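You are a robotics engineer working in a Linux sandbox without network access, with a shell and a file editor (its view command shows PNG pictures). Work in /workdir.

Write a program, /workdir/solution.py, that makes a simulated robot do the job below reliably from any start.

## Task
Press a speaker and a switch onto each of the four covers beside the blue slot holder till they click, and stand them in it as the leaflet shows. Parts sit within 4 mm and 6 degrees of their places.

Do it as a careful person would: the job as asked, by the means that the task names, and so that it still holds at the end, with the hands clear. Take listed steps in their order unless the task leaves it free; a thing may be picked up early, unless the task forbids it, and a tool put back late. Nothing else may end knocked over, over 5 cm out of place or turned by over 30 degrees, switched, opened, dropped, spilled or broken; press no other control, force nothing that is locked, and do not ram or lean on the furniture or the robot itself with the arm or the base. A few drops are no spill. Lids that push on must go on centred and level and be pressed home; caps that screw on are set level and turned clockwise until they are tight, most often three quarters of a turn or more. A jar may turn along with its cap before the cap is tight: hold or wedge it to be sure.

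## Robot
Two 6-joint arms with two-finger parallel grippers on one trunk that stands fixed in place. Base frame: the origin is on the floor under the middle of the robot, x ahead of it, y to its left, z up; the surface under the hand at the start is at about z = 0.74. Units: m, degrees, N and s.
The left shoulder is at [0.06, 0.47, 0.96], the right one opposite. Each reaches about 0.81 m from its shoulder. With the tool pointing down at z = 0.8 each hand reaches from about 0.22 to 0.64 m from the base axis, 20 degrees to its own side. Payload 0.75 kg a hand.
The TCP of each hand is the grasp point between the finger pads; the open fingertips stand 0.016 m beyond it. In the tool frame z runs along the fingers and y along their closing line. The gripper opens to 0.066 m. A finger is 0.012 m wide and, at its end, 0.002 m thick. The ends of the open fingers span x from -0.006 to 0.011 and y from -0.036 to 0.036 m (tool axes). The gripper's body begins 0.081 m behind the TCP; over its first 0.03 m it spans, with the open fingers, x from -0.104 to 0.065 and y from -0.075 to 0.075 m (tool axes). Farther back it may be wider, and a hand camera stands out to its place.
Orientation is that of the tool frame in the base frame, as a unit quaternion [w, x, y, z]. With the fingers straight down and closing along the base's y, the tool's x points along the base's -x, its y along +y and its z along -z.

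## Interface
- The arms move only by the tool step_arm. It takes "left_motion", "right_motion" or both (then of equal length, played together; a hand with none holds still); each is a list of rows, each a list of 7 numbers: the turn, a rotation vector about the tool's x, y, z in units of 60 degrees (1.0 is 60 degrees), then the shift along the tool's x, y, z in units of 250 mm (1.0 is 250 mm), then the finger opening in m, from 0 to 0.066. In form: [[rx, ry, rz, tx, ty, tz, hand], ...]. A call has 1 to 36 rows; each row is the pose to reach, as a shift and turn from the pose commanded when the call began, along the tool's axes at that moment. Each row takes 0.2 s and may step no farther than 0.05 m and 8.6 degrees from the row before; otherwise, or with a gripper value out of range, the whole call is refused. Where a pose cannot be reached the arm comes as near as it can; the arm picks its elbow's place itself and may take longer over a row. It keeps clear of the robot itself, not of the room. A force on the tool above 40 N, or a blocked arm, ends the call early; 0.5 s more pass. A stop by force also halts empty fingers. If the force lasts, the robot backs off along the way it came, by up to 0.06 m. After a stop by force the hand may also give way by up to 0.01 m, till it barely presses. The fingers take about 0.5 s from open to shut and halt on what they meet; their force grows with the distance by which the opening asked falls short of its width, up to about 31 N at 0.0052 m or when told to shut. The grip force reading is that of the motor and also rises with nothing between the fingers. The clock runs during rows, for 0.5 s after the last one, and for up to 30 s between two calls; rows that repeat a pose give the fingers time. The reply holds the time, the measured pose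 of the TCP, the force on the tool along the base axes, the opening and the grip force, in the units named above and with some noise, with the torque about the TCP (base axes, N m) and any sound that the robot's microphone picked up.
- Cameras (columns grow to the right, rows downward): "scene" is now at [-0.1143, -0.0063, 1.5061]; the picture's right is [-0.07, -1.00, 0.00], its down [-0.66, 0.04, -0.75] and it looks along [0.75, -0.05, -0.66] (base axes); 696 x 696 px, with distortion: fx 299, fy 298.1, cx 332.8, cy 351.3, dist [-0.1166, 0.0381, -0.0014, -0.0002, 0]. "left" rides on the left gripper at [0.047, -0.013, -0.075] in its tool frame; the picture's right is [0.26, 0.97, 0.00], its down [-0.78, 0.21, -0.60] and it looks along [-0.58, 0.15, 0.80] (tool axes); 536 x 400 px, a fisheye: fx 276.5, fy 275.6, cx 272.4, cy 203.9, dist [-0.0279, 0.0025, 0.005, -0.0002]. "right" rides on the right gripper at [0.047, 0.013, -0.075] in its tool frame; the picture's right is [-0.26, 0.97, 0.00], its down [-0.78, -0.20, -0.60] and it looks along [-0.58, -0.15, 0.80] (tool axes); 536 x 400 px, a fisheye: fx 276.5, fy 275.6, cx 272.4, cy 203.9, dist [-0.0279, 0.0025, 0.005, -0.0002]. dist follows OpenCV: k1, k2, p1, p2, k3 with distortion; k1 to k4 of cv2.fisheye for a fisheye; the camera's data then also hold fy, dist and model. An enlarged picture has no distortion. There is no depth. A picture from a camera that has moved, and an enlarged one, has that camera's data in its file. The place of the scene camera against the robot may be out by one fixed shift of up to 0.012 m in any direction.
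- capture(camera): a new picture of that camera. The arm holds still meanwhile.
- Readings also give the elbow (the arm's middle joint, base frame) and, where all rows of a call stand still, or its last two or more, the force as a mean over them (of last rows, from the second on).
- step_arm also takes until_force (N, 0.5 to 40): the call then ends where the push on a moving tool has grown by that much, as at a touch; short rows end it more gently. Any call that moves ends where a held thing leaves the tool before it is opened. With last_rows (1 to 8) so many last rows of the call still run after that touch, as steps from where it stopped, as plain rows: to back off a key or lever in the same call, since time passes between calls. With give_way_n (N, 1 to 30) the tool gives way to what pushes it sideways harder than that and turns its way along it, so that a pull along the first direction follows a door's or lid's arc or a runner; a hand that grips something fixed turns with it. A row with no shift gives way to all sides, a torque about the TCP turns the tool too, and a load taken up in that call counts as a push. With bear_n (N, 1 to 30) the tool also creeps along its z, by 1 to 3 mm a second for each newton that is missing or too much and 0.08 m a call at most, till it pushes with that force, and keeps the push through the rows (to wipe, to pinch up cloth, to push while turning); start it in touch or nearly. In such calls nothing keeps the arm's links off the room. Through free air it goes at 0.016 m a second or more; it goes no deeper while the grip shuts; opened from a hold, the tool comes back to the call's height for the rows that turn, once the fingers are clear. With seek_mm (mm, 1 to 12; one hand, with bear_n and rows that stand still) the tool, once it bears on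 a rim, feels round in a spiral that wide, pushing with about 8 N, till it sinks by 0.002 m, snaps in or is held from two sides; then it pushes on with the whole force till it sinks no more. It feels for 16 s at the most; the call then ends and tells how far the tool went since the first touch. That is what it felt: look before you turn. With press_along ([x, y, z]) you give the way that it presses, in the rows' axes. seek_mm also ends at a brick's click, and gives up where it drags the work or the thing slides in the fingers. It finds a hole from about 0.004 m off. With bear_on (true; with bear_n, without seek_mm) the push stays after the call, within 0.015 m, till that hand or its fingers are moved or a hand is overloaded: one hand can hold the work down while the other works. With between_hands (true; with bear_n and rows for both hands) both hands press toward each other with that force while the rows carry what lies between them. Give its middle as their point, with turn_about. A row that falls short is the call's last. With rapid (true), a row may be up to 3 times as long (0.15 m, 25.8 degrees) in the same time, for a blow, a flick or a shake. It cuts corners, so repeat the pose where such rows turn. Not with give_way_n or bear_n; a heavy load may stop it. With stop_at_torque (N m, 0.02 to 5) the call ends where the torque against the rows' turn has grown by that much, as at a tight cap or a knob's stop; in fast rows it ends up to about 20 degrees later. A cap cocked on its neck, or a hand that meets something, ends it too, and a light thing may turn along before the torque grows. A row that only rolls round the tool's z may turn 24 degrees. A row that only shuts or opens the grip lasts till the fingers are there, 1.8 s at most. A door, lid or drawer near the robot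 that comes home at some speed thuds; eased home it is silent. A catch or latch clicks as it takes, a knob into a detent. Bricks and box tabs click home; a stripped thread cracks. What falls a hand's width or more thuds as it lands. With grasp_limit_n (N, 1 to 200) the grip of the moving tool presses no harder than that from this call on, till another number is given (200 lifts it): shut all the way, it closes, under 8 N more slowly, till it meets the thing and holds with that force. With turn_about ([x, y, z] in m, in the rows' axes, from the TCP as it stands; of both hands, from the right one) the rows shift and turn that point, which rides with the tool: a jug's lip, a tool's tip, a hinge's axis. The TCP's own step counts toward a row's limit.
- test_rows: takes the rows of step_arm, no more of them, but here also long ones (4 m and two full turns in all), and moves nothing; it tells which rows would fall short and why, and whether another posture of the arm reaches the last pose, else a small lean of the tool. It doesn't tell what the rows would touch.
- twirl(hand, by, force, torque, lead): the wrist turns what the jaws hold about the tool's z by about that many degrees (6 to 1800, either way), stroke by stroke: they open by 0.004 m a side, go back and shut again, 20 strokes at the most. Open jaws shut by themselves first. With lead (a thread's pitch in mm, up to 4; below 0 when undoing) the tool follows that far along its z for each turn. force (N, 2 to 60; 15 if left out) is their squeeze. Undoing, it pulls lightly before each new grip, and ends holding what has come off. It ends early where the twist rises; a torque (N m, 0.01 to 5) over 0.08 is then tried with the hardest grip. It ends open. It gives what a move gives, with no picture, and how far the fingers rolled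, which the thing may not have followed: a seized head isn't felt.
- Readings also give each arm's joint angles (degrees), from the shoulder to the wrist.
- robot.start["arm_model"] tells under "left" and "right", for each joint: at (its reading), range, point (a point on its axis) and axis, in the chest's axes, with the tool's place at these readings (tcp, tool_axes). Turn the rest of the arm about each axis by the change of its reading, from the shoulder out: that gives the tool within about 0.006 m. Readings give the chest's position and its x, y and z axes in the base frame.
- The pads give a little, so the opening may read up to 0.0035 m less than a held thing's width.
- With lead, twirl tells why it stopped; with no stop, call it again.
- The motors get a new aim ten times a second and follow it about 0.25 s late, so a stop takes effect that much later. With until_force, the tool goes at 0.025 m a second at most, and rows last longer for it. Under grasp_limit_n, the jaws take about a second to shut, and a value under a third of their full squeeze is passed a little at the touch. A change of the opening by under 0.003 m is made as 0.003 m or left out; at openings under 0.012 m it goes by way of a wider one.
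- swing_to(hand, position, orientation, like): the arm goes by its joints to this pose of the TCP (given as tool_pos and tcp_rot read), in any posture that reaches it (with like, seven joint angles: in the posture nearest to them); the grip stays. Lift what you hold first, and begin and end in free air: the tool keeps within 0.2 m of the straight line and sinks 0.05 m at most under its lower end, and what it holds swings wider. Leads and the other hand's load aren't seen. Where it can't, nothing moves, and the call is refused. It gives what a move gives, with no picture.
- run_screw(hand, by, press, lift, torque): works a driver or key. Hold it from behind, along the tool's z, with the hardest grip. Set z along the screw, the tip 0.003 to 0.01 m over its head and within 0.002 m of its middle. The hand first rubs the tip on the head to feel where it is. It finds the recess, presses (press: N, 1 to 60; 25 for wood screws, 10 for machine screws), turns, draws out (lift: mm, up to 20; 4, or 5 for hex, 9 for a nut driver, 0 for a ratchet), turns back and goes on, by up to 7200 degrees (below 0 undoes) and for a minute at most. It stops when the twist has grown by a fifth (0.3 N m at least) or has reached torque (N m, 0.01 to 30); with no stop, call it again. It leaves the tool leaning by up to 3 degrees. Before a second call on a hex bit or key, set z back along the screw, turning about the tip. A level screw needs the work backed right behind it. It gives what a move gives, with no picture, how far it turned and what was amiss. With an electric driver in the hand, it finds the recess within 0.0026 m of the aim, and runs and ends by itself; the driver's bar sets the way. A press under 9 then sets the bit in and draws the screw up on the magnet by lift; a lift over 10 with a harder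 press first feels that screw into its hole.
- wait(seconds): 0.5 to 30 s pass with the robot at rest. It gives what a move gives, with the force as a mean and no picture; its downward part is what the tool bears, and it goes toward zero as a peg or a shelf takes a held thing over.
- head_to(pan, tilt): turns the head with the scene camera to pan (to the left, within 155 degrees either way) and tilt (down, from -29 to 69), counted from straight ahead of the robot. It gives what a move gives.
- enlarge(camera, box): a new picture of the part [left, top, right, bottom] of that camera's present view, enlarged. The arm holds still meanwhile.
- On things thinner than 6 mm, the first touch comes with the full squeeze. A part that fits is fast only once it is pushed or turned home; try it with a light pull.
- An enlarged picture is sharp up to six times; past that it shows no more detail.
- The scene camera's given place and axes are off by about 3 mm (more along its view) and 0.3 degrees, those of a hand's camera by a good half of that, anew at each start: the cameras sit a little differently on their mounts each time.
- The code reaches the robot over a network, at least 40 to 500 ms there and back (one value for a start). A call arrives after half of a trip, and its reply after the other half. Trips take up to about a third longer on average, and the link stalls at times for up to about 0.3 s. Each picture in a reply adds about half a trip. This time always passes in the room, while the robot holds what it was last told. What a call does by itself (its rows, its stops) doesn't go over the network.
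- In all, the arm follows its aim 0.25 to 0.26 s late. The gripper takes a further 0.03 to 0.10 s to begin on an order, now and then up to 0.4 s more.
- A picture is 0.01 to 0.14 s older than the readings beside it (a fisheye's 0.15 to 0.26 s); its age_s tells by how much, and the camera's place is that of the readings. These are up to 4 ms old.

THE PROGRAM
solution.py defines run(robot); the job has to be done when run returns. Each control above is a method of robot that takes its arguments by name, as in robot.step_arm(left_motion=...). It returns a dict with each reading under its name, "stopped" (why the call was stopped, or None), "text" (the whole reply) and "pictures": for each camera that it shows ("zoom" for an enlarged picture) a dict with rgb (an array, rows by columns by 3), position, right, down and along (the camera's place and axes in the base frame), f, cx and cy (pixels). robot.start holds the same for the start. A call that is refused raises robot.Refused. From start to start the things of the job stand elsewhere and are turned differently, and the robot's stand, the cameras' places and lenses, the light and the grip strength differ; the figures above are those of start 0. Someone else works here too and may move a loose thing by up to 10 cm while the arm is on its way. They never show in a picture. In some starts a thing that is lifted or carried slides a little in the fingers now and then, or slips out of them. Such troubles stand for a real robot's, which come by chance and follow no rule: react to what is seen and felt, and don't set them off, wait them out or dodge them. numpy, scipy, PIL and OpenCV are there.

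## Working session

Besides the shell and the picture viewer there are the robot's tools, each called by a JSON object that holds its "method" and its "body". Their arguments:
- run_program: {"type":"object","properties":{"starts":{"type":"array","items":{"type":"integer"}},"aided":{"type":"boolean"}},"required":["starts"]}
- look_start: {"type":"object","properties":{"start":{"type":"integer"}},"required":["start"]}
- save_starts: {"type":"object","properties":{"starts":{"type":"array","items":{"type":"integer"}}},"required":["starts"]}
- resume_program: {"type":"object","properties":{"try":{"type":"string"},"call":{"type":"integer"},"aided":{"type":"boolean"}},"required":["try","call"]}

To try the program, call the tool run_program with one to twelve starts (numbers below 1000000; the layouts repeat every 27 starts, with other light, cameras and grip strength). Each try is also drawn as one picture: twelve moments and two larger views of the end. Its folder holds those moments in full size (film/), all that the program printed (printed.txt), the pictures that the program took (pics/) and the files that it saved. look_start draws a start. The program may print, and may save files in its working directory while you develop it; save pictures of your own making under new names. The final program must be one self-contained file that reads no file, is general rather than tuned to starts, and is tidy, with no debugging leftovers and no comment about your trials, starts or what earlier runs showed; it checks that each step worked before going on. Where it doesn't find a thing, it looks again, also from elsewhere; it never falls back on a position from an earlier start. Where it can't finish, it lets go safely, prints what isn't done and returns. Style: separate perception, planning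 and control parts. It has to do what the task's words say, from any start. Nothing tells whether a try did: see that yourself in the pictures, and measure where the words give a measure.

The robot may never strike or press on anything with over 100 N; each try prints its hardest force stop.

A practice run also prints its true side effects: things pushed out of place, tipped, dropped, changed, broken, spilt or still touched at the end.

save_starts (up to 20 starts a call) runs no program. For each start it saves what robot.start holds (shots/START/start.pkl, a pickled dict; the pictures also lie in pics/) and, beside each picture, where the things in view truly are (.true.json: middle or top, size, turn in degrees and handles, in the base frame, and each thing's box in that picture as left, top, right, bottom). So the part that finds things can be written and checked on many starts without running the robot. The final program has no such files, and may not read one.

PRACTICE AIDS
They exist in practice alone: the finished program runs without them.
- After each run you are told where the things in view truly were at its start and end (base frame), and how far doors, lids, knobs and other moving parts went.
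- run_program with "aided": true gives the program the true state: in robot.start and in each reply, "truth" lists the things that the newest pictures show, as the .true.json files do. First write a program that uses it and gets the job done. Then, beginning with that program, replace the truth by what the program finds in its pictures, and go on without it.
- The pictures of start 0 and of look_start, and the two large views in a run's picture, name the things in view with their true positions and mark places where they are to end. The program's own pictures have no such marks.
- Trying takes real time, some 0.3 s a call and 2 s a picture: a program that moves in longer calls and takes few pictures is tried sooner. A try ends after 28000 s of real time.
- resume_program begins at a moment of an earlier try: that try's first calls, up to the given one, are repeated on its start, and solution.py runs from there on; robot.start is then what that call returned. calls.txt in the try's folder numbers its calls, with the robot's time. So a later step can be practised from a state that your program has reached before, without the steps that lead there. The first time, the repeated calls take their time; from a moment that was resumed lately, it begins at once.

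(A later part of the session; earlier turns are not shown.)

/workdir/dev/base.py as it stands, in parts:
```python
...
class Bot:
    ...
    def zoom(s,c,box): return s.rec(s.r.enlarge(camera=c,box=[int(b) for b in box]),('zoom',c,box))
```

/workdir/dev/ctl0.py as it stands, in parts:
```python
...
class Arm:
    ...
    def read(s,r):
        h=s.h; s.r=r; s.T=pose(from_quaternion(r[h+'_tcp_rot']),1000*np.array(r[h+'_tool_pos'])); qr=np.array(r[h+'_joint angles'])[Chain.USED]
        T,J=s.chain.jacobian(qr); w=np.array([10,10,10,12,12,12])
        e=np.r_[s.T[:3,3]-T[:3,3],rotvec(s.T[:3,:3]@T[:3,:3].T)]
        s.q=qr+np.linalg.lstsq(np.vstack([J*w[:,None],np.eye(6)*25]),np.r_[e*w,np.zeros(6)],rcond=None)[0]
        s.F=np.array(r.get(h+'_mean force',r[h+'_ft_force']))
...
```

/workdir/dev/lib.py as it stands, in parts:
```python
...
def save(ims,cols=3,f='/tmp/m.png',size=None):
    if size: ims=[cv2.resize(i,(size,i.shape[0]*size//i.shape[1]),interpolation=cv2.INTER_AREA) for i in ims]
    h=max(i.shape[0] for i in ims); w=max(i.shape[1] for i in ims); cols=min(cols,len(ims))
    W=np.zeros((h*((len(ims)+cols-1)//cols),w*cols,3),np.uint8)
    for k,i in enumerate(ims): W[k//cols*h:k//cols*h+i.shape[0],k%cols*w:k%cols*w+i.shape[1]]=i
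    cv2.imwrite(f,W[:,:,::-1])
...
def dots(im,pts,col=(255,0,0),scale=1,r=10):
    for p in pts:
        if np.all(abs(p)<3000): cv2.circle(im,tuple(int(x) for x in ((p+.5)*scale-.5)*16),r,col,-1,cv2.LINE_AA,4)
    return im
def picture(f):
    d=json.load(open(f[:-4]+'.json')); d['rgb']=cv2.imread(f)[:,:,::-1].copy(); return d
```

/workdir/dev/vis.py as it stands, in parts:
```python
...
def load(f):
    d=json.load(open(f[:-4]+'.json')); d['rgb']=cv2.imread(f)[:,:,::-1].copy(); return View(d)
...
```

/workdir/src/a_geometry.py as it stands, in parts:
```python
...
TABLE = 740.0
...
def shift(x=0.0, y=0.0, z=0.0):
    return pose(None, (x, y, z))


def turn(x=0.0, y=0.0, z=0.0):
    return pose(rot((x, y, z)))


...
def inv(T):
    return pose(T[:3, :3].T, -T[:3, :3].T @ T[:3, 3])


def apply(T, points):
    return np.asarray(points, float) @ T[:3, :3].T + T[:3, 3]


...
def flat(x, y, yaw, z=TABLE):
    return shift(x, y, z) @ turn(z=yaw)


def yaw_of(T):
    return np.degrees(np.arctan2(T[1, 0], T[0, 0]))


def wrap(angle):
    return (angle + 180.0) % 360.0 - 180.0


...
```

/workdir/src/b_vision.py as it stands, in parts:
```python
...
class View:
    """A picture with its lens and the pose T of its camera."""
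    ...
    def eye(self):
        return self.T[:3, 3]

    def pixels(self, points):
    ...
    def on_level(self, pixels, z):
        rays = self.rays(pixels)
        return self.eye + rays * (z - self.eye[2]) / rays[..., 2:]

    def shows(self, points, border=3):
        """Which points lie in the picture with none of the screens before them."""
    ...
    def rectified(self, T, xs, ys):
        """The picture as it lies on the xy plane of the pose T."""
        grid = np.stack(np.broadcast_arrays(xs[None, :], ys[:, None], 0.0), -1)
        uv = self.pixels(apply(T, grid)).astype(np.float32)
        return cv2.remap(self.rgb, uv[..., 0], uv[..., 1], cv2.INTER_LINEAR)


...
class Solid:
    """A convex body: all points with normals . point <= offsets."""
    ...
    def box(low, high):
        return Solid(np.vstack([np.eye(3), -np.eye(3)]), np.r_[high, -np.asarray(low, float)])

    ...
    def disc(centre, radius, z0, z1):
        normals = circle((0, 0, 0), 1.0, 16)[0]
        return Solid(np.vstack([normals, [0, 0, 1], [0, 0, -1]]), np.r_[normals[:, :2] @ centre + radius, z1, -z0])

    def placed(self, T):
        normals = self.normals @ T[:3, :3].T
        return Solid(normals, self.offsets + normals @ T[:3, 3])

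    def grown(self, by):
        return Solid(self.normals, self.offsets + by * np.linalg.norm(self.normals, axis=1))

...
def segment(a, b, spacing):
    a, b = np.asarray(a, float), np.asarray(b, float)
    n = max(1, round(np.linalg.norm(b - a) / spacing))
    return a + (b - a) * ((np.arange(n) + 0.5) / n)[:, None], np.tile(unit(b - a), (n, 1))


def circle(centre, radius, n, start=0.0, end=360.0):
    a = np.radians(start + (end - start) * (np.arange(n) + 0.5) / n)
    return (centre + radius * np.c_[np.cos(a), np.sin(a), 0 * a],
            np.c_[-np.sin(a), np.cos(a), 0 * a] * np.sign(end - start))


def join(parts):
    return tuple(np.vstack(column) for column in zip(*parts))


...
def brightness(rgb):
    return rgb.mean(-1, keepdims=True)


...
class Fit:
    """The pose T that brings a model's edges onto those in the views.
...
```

View /tmp/m.png

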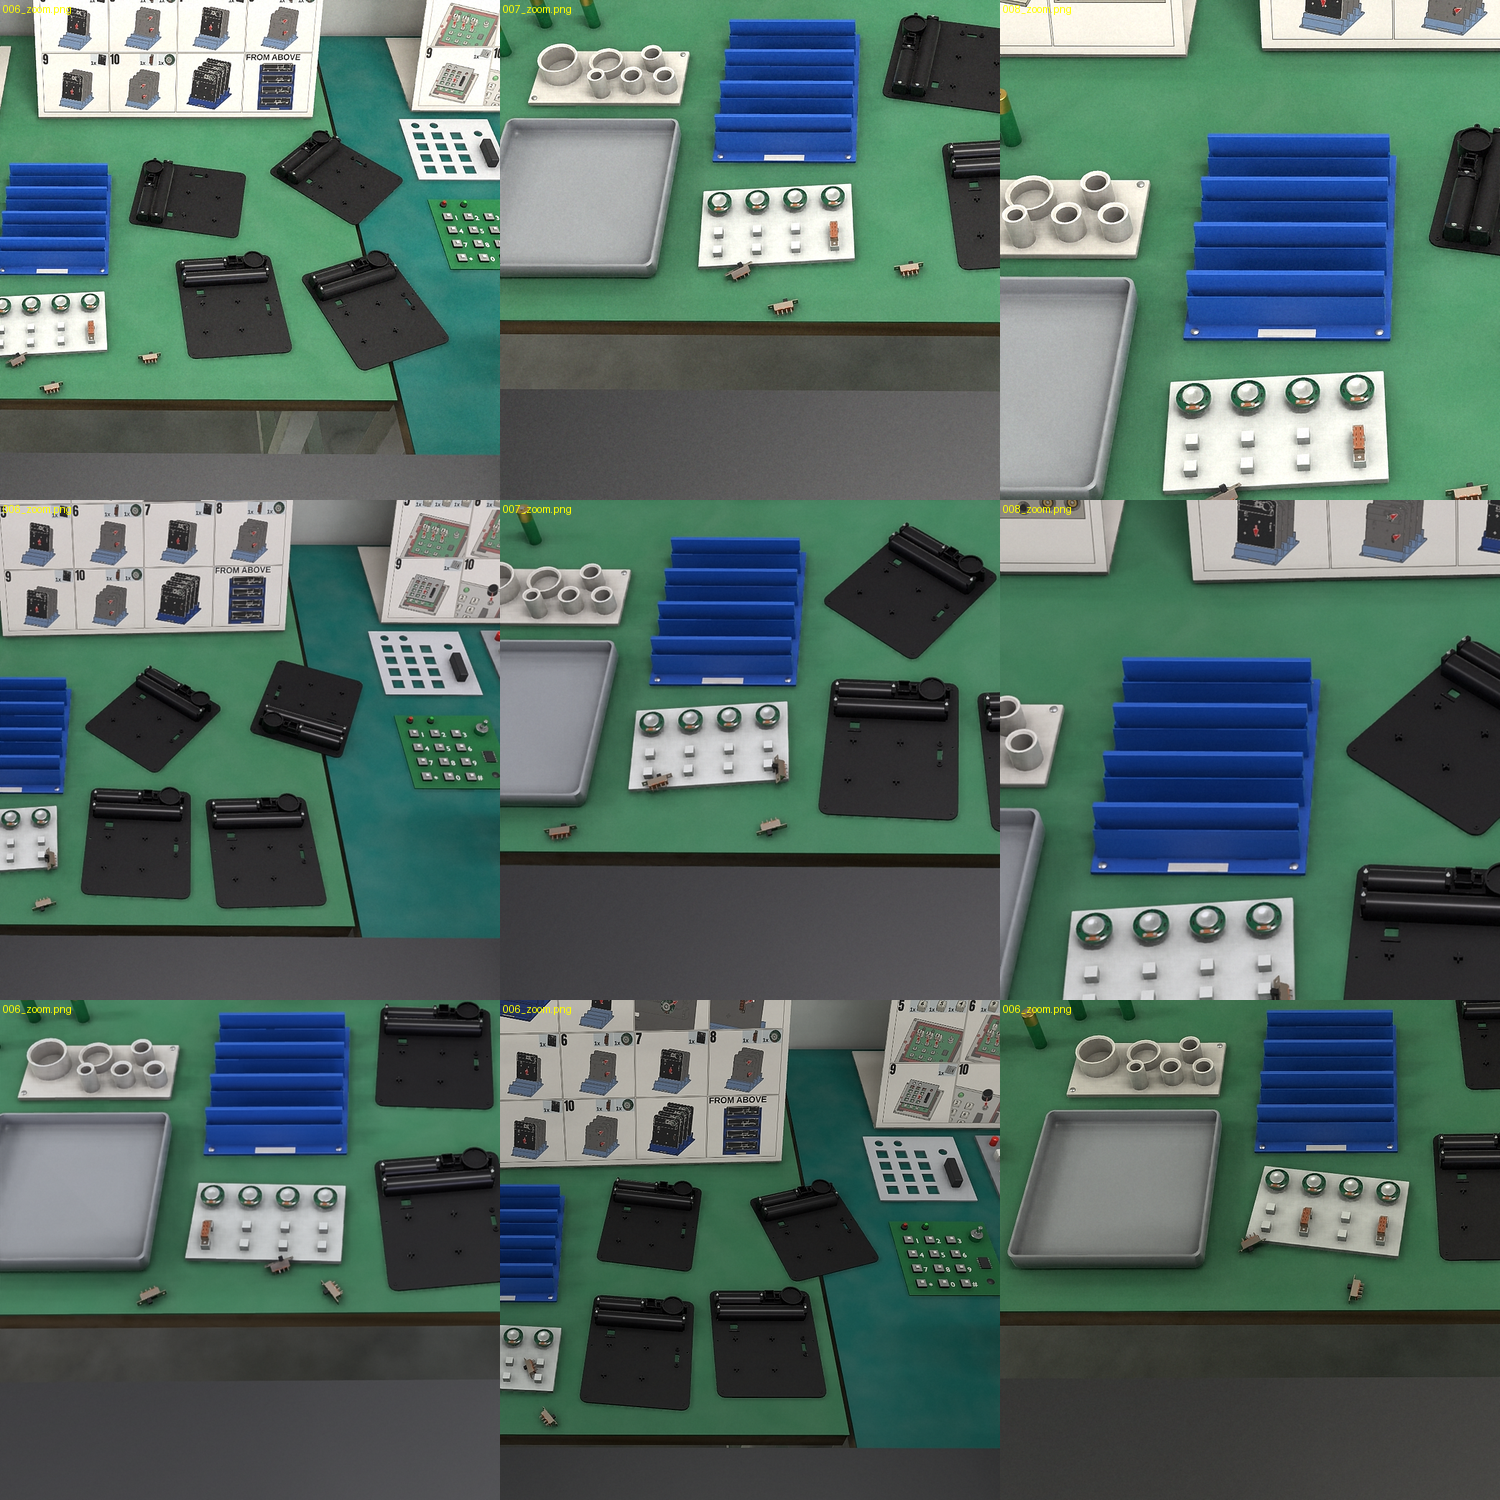

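```bash
cd /workdir; python3 - <<'EOF'
import pickle
s=pickle.load(open('shots/0/start.pkl','rb')); print(s['arm_model']['left']); print([ (k,v) for k,v in s['pictures']['left'].items() if k!='rgb']); print(s.keys())
EOF
cat > src/c_models.py <<'EOF'
# ======================================================================================
# Perception, part 2: the shapes of the things.
# ======================================================================================

class Shape:
    """A body made of blocks (low corner, high corner and, if turned, a pose).

    Called with an eye's place it serves as a model: it gives the edges seen from there.
    """
    CORNERS = np.array(list(itertools.product((0, 1), repeat=3)))
    EDGES = [(a, a + b) for a in range(8) for b in (1, 2, 4) if not a & b]

    def __init__(self, blocks, spacing, least=3.0):
        self.solids, self.corners, edges, self.least = [], [], [], least
        for low, high, *T in blocks:
            T = T[0] if T else np.eye(4)
            corners = apply(T, np.where(self.CORNERS, high, low))
            self.solids.append(Solid.box(low, high).placed(T))
            self.corners.append(corners)
            edges += [segment(corners[a], corners[b], spacing) for a, b in self.EDGES
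                      if np.linalg.norm(corners[a] - corners[b]) > 1.2 * spacing]
        self.points, self.tangents = join(edges)

    def hides(self, eye, points):
        return np.any([solid.grown(-0.03).hides(eye, points) for solid in self.solids], 0)

    def __call__(self, eye):
        seen = ~self.hides(eye, self.points)
        return [(self.points[seen], self.tangents[seen], colour, 0, self.least)]


def rounded_outline(half, radius, spacing):
    parts = []
    for k, corner in enumerate([(1, 1), (-1, 1), (-1, -1), (1, -1)]):
        centre, out = np.r_[(half - radius) * corner, 0], turn(z=90 * k)[:3, 1]
        following = np.r_[(half - radius) * (-corner[1], corner[0]), 0]
        parts += [circle(centre, radius, 2, 90 * k, 90 * k + 90),
                  segment(centre + radius * out, following + radius * out, spacing)]
    return join(parts)


def window(centre, half, spacing, z=0.0):
    corners = [np.r_[centre + np.array(half) * c, z] for c in [(1, 1), (1, -1), (-1, -1), (-1, 1)]]
    return join([segment(0.85 * a + 0.15 * b, 0.15 * a + 0.85 * b, spacing)
                 for a, b in zip(corners, corners[1:] + corners[:1])])


# Fingers, in the tool's frame: wedges that meet at their tips.
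TIP = np.array([3.35, 0.0, 15.65])
TIP_WIDTH, TIP_THICKNESS = 9.9, 1.55


def finger_solids(opening):
    solids = []
    for s in (1, -1):
        normals = np.array([[0, 0, 1], [0, 0, -1], [1, 0, 0.19], [-1, 0, 0.35], [0, -s, -0.1], [0, s, 0.46]])
        inner = TIP + (0, s * opening / 2, 0)
        solids.append(Solid(normals, normals @ inner + (0, 97, TIP_WIDTH / 2, TIP_WIDTH / 2, 0, TIP_THICKNESS)))
    return solids


def fingers(opening):
    near, far = (TIP + (s * TIP_WIDTH / 2, opening / 2 - 0.1, 0) for s in (1, -1))
    outer = near + (0, TIP_THICKNESS, 0)
    points, tangents = join([segment(outer + np.array([0.19, 0.46, -1]) * 30, outer, 1.0),
                             segment(0.9 * near + 0.1 * far, 0.1 * near + 0.9 * far, 0.7),
                             segment(far, far + np.array([-0.35, 0.1, -1]) * 40, 1.5)])
    edges = join([(points * (1, s, 1), tangents * (s, 1, s)) for s in (1, -1)])
    return lambda eye: [(*edges, brightness, 1, 5.0)]


# Cover: origin under the middle of the plate, y toward the battery end, z toward the parts.
COVER_HALF = np.array([62.5, 75.0])
PLATE = 1.8
COVER_BLOCKS = [Solid.box((-58, 29, 0), (53, 48, 18.5)), Solid.box((-58, 48, 0), (54, 69.5, 18.5))]
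COVER_SLOT = np.array([45.1, -7.9])
COVER_TERMINALS = np.array([(50, 38.3, 18), (-4, 57, 18), (-56, 38, 18), (-56, 57, 18)])
COVER_OUTLINE = join([rounded_outline(COVER_HALF, 9.0, 3.0),
                      window(COVER_SLOT, (2.1, 5.4), 2.0), window((-36.1, 20.9), (4.3, 3.4), 2.0)])


def lying_cover(eye):
    points, tangents = COVER_OUTLINE[0] + (0, 0, PLATE), COVER_OUTLINE[1]
    seen = ~np.any([block.hides(eye, points) for block in COVER_BLOCKS], 0)
    return [(points[seen], tangents[seen], greenness, 1, 3.0)]


# Speaker: origin under its middle, z toward the magnet, the copper tab toward -y.
SPEAKER_RADIUS, SPEAKER_RIM, SPEAKER_HEIGHT = 11.45, 2.9, 5.8
SPEAKER_TAB = np.array([0.0, -9.1, 3.7])
SPEAKER_SOLIDS = [Solid.disc((0, 0), SPEAKER_RADIUS, 0, SPEAKER_RIM), Solid.disc((0, 0), 7.0, 0, SPEAKER_HEIGHT)]


def speaker(eye):
    foot, rim, magnet = (circle((0, 0, z), radius, 60) for z, radius in
                         ((0, SPEAKER_RADIUS), (SPEAKER_RIM, SPEAKER_RADIUS), (SPEAKER_HEIGHT, 6.8)))
    points, tangents = join([foot, rim, magnet, window(SPEAKER_TAB[:2], (4.7, 1.4), 0.5, SPEAKER_TAB[2])])
    seen = ~np.any([solid.grown(-0.3).hides(eye, points) for solid in SPEAKER_SOLIDS], 0)
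    return [(points[seen], tangents[seen], colour, 0, 3.0)]


# Switch: origin in the middle of the flange's knob side, z toward the pins, the knob toward -y.
SWITCH_HALF = np.array([3.45, 13.7])
SWITCH_BLOCKS = [((-3.25, -13.7, 0), (3.25, 13.7, 0.55)), ((-3.45, -8.6, 0), (3.45, 8.6, 6.0)),
                 ((-3.3, -8.5, 6.0), (3.3, 8.5, 6.8)), ((-1.6, -4.65, -4.25), (1.6, -0.75, 0))]
SWITCH_PINS = [((x - 0.2, y - 0.4, 6.8), (x + 0.2, y + 0.4, 10.15)) for x in (-1.45, 1.45) for y in (-6, -2, 2, 6)]
SWITCH = Shape(SWITCH_BLOCKS + SWITCH_PINS, 0.7)

# Holder: origin on the table under its middle, the label toward -y. A slot's origin is the middle of its floor.
HOLDER_LABEL = np.array([0.0, -84.2, 4.5])
SLOTS = [shift(0, -71.7 + 45 * k, 5) @ turn(x=-12) for k in range(4)]
HOLDER = Shape([((-71, -88.7, 0), (71, 88.7, 4.5)), (HOLDER_LABEL - (20, 3.5, 0.01), HOLDER_LABEL + (20, 3.5, 0.01))]
               + [((-67, 2, -3), (67, 7, 36), slot) for slot in SLOTS]
               + [((-67, -7, -3), (67, -6, 23), slot) for slot in SLOTS], 5.0)

# Parts board: origin on the table under its middle, the speakers' pedestals toward +y.
BOARD_HALF, BOARD_TOP = np.array([72.0, 43.0]), 6.0
BOARD_COLUMNS = (-54, -18, 18, 54)
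PEDESTALS = [shift(x, 22, 13) for x in BOARD_COLUMNS]
BOARD = Shape([((*-BOARD_HALF, 0), (*BOARD_HALF, BOARD_TOP))]
              + [((x - 4, y - 4, BOARD_TOP), (x + 4, y + 4, 14)) for x in BOARD_COLUMNS for y in (-30.5, -9.5)], 2.0)


EOF
cat > src/d_finding.py <<'EOF'
# ======================================================================================
# Perception, part 3: finding the things in a picture.
# ======================================================================================

def lying(slack, turning):
    """Slack of a thing that lies flat on the table."""
    return (slack, slack, 0.01, 0.01, 0.01, turning)


def tint(rgb, a, b):
    return (rgb[..., a] - rgb[..., b]) / (rgb[..., a] + rgb[..., b] + 10)


def off_mat(rgb):
    """1 where a colour is not green or blue, falling to 0 on the mats and the holder."""
    return np.clip((0.22 - tint(rgb, 1, 0)) / 0.12, 0, 1)


def patch(view, T, radius):
    """The colours within a square about the origin of the pose T."""
    across = np.linspace(-radius, radius, 9)
    return view.rectified(T, across, across).reshape(-1, 3)


class TopView:
    """A part of a picture laid flat on a level plane."""

    def __init__(self, view, centre, half, z, grain):
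        self.grain, self.z = grain, z
        self.xs, self.ys = (np.arange(c - half, c + half, grain) for c in centre[:2])
        self.rgb = view.rectified(shift(z=z), self.xs, self.ys)
        self.points = np.stack(np.broadcast_arrays(self.xs[None, :], self.ys[:, None], z), -1)
        self.seen = view.shows(self.points.reshape(-1, 3)).reshape(self.rgb.shape[:2])

    def rectangles(self, inside, outside, half, count):
        """The best places for a rectangle filled with the `inside` map and bordered by the `outside` map."""
        inside, outside = (np.where(self.seen, m, 0.5).astype(np.float32) for m in (inside, outside))
        across = self.grain * np.arange(-(n := int((np.hypot(*half) + 12) / self.grain)), n + 1)
        grid = np.stack(np.meshgrid(across, across), -1)
        yaws, scores = np.arange(0, 180, 4), []
        for yaw in yaws:
            beyond = (np.abs(grid @ turn(z=yaw)[:2, :2]) - half).max(-1)
            masks = (beyond < 0, (beyond < 0) & (beyond > -10), (beyond > 0) & (beyond < 10))
            scores.append(sum(cv2.filter2D(m, -1, np.float32(mask / mask.sum()), borderType=cv2.BORDER_CONSTANT)
                              for m, mask in zip((inside, inside, outside), masks)) / 3)
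        best, which, found = np.max(scores, 0), np.argmax(scores, 0), []
        for _ in range(count):
            at = np.unravel_index(best.argmax(), best.shape)
            found.append((float(best[at]), flat(*self.points[at][:2], yaws[which[at]])))
            best[np.linalg.norm(self.points - self.points[at], axis=-1) < 1.6 * min(half)] = 0
        return found


def reaches(view, point, widest):
    """Shrinking widths of edge searches in pixels, the first one `widest` mm at that point."""
    first = max(3.0, widest * view.f[0] / np.linalg.norm(point - view.eye))
    return np.geomspace(first, 2.0, 3 + int(np.log2(first)))


def battery_end_shows(view, T):
    """How plainly the battery terminals and the switch's slot lie where this pose has them."""
    spots = [brightness(patch(view, T @ shift(*p), 3.5)) for p in COVER_TERMINALS]
    return (np.mean([np.log((s.max() + 5) / (np.median(s) + 5)) for s in spots])
            + np.max(1 - off_mat(patch(view, T @ shift(*COVER_SLOT, 1), 3))) / 2)


def find_covers(view, centre, half, count, slack=lying(8, 4)):
    top = TopView(view, centre, half, TABLE + PLATE, 3.0)
    bare = off_mat(top.rgb)
    value = brightness(top.rgb)[..., 0]
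    mat = np.median(value[top.seen & (bare < 0.5)]) if (top.seen & (bare < 0.5)).any() else 100
    found = []
    for score, T in top.rectangles(bare * np.clip(2.6 - 1.5 * value / mat, 0, 1), 1 - bare, COVER_HALF, count):
        if score > 0.68:
            fits = [Fit([view], lying_cover, T @ turn(z=a), slack, reaches(view, T[:3, 3], 9)) for a in (0, 180)]
            fit = max(fits, key=lambda f: battery_end_shows(view, f.T))
            if fit.share > 0.5 and fit.hits > 40:
                found.append(fit)
    return found


def find_holder(view):
    """Finds the blue holder by its white label."""
    blue = np.uint8((tint(view.rgb, 2, 1) > 0.15) & (tint(view.rgb, 2, 0) > 0.25))
    count, labels, stats, middles = cv2.connectedComponentsWithStats(blue)
    if count < 2:
        return None
    biggest = 1 + stats[1:, cv2.CC_STAT_AREA].argmax()
    hull = cv2.fillConvexPoly(np.zeros_like(blue), cv2.convexHull(cv2.findNonZero(np.uint8(labels == biggest))), 1)
    white = np.uint8(hull & (view.rgb[..., 0] > 0.8 * np.median(view.rgb[labels == biggest][:, 2])))
    count, labels, stats, _ = cv2.connectedComponentsWithStats(white)
    if count < 2:
        return None
    label = view.on_level(np.argwhere(labels == 1 + stats[1:, cv2.CC_STAT_AREA].argmax())[:, ::-1], TABLE + 4.5)
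    along = np.linalg.svd(label - label.mean(0), full_matrices=False)[2][0]
    T = flat(*label.mean(0)[:2], np.degrees(np.arctan2(along[1], along[0])))
    if apply(inv(T), view.on_level(middles[biggest], TABLE + 20))[1] < 0:
        T = T @ turn(z=180)
    fit = max((Fit([view], HOLDER, T @ turn(z=a) @ shift(y=-HOLDER_LABEL[1]), lying(3, 2), reaches(view, T[:3, 3], 3))
               for a in (-3, 0, 3)), key=lambda f: f.share)
    return fit if fit.share > 0.3 else None


def find_board(view, centre, half):
    top = TopView(view, centre, half, TABLE + BOARD_TOP, 2.0)
    bare, value = off_mat(top.rgb), brightness(top.rgb)[..., 0]
    white = bare * np.clip(4 * value / np.percentile(value[top.seen], 97) - 1.8, 0, 1)
    fits = [Fit([view], BOARD, T @ turn(z=a), lying(4, 3), reaches(view, T[:3, 3], 4))
            for score, T in top.rectangles(white, 1 - bare, BOARD_HALF, 2) if score > 0.65 for a in (0, 180)]
    return max(fits, key=lambda f: f.hits, default=None)


EOF
cat > dev/t_survey.py <<'EOF'
exec(open('dev/lib.py').read())
ims=[]
for s in range(10):
    F=sorted(glob.glob(f'runs/010_start{s}/pics/*zoom.png')); V=[View(picture(f)) for f in F]
    tr=json.load(open(f'shots/{s}/pics/000_scene.true.json'))['things']; t=time.time()
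    C=find_covers(V[0],(490,-150),330,6); H=find_holder(V[2]); B=find_board(V[1],(350,120),220); t=time.time()-t
    def err(f,name):
        c=min([x for x in tr if name in x['name']],key=lambda x:np.hypot(*(1000*np.array(x['centre'][:2])-f.T[:2,3])))
        return '(%.1f %.1f %.1f|%.2f)'%(*(f.T[:2,3]-1000*np.array(c['centre'][:2])),wrap(yaw_of(f.T)-c['yaw']),f.share)
    print(s,'%.1fs'%t,*[err(c,'cover') for c in C],'B',B and err(B,'board'),'H',H and (H.T[:2,3].round(1),round(yaw_of(H.T),1),round(H.share,2)))
    if s in(1,6,8):
        for v,f,m in((V[2],H,HOLDER),(V[1],B,BOARD)): ims.append(dots(v.rgb.astype(np.uint8),v.pixels(apply(f.T,m(apply(inv(f.T),v.eye))[0][0])),r=8))
save(ims[::2]+ims[1::2],3,size=520)
EOF
python3 dev/t_survey.py
```

```text
{'at': [51.31, 14.05, 0.0, 83.74, 0.01, 82.92, 51.18], 'range': [[-175.0, 175.0], [-104.0, 70.0], [0.0, 0.0], [2.0, 178.0], [-175.0, 175.0], [-105.0, 126.0], [-175.0, 175.0]], 'point': [[0.06, 0.47, -0.048], [0.06, 0.47, 0.0], [0.06, 0.47, 0.0], [0.1416, 0.3681, 0.2766], [0.2655, 0.2134, 0.2495], [0.3275, 0.1361, 0.2359], [0.3266, 0.1371, 0.1312]], 'axis': [[0.0, 0.0, -1.0], [0.7805, 0.6252, 0.0], [0.0, 0.0, 0.0], [0.7805, 0.6252, 0.0], [-0.6194, 0.7733, 0.1355], [0.7805, 0.6252, -0.0002], [0.0078, -0.0095, 0.9999]], 'slides': [False, False, False, False, False, False, False], 'tcp': [0.326, 0.138, 0.0362], 'tool_axes': [[-1.0, 0.0014, 0.0071], [0.0015, 1.0, 0.0095], [-0.0071, 0.0095, -0.9999]]}
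[('position', array([0.2786, 0.1249, 1.0709])), ('right', array([-0.2546,  0.967 ,  0.0102])), ('down', array([0.7804, 0.1991, 0.5926])), ('along', array([ 0.5711,  0.1589, -0.8053])), ('f', 276.5), ('cx', 272.4), ('cy', 203.9), ('fy', 275.6), ('dist', array([-0.0279,  0.0025,  0.005 , -0.0002])), ('model', 'fisheye'), ('age_s', 0.164)]
dict_keys(['stopped', 'text', 'time', 'left_tool_pos', 'left_tcp_rot', 'left_ft_force', 'left_moment', 'left_opening', 'left_grip_force', 'left_joint angles', 'left_elbow', 'right_tool_pos', 'right_tcp_rot', 'right_ft_force', 'right_moment', 'right_opening', 'right_grip_force', 'right_joint angles', 'right_elbow', 'chest position', 'chest axes', 'head pan, tilt', 'pictures', 'arm_model'])
0 1.6s (3.3 -16.2 -0.0|0.95) (2.1 -15.9 0.5|0.99) (3.0 -15.7 0.0|0.99) (4.3 -16.7 0.5|0.99) B (1.8 -15.2 0.3|0.77) H (array([554. ,  93.8]), np.float64(-89.9), np.float64(0.64))
1 1.5s (-13.5 -7.2 0.3|0.99) (-12.6 -8.1 -0.7|0.99) (-13.3 -8.8 -0.5|0.98) (-14.1 -8.3 -0.3|0.99) B (-11.2 -8.0 -0.4|0.62) H (array([539.2, 100.5]), np.float64(-90.3), np.float64(0.57))
2 1.6s (13.6 -10.4 0.1|0.79) (12.1 -9.5 -0.6|0.80) (11.3 -9.6 0.0|0.97) (12.9 -9.8 0.3|0.94) B (12.5 -8.1 0.2|0.77) H (array([566.1, 100.5]), np.float64(-90.1), np.float64(0.53))
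3 1.5s (2.5 -4.0 -0.0|0.97) (3.8 -4.2 0.3|0.99) (3.0 -4.2 0.6|0.98) (2.7 -3.4 0.3|0.99) B (3.1 -4.9 -0.0|0.64) H (array([553.4, 204.6]), np.float64(-89.7), np.float64(0.53))
4 1.5s (0.2 -9.5 -0.2|0.54) (-2.1 -8.3 0.2|0.76) (0.4 -8.1 -0.3|0.57) (-1.4 -8.8 -0.2|0.62) B (-1.2 -6.7 -0.2|0.82) H (array([501.8,  51.8]), np.float64(-90.0), np.float64(0.55))
5 1.6s (-0.2 1.1 0.6|0.98) (-1.7 -0.0 0.7|0.98) (-1.5 1.5 0.7|0.98) (-1.4 -0.7 0.1|0.98) B (-2.7 -0.0 0.6|0.79) H (array([549.8, 110.5]), np.float64(-89.7), np.float64(0.59))
6 1.3s (7.5 -0.3 0.0|0.95) (6.8 -1.9 -0.3|0.97) (8.7 -2.0 -0.6|0.81) (7.6 -3.4 -0.1|0.78) B (9.7 0.4 -0.7|0.73) H (array([512.9, 158.4]), np.float64(-90.3), np.float64(0.46))
7 1.4s (-3.4 -11.4 -0.3|0.99) (-3.9 -11.9 0.1|0.99) (-3.7 -10.8 0.0|0.99) (-4.8 -11.9 -0.0|0.96) B (-3.1 -11.9 0.3|0.85) H (array([498.3, 147. ]), np.float64(-90.2), np.float64(0.6))
8 1.3s (-3.7 5.1 -0.1|0.97) (-3.0 5.0 0.2|0.97) (-4.1 4.6 -0.4|0.96) (-4.5 5.1 -0.1|0.97) B (-3.0 5.3 -0.2|0.77) H (array([499.4, 164.4]), np.float64(-90.1), np.float64(0.61))
9 1.5s (-0.3 -1.3 -0.2|0.97) (0.5 -1.1 0.1|0.97) (0.8 -1.1 -0.4|0.87) (0.3 -1.9 0.2|0.97) B (-0.2 -1.4 0.2|0.74) H (array([552. ,  58.3]), np.float64(-89.8), np.float64(0.66))
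```

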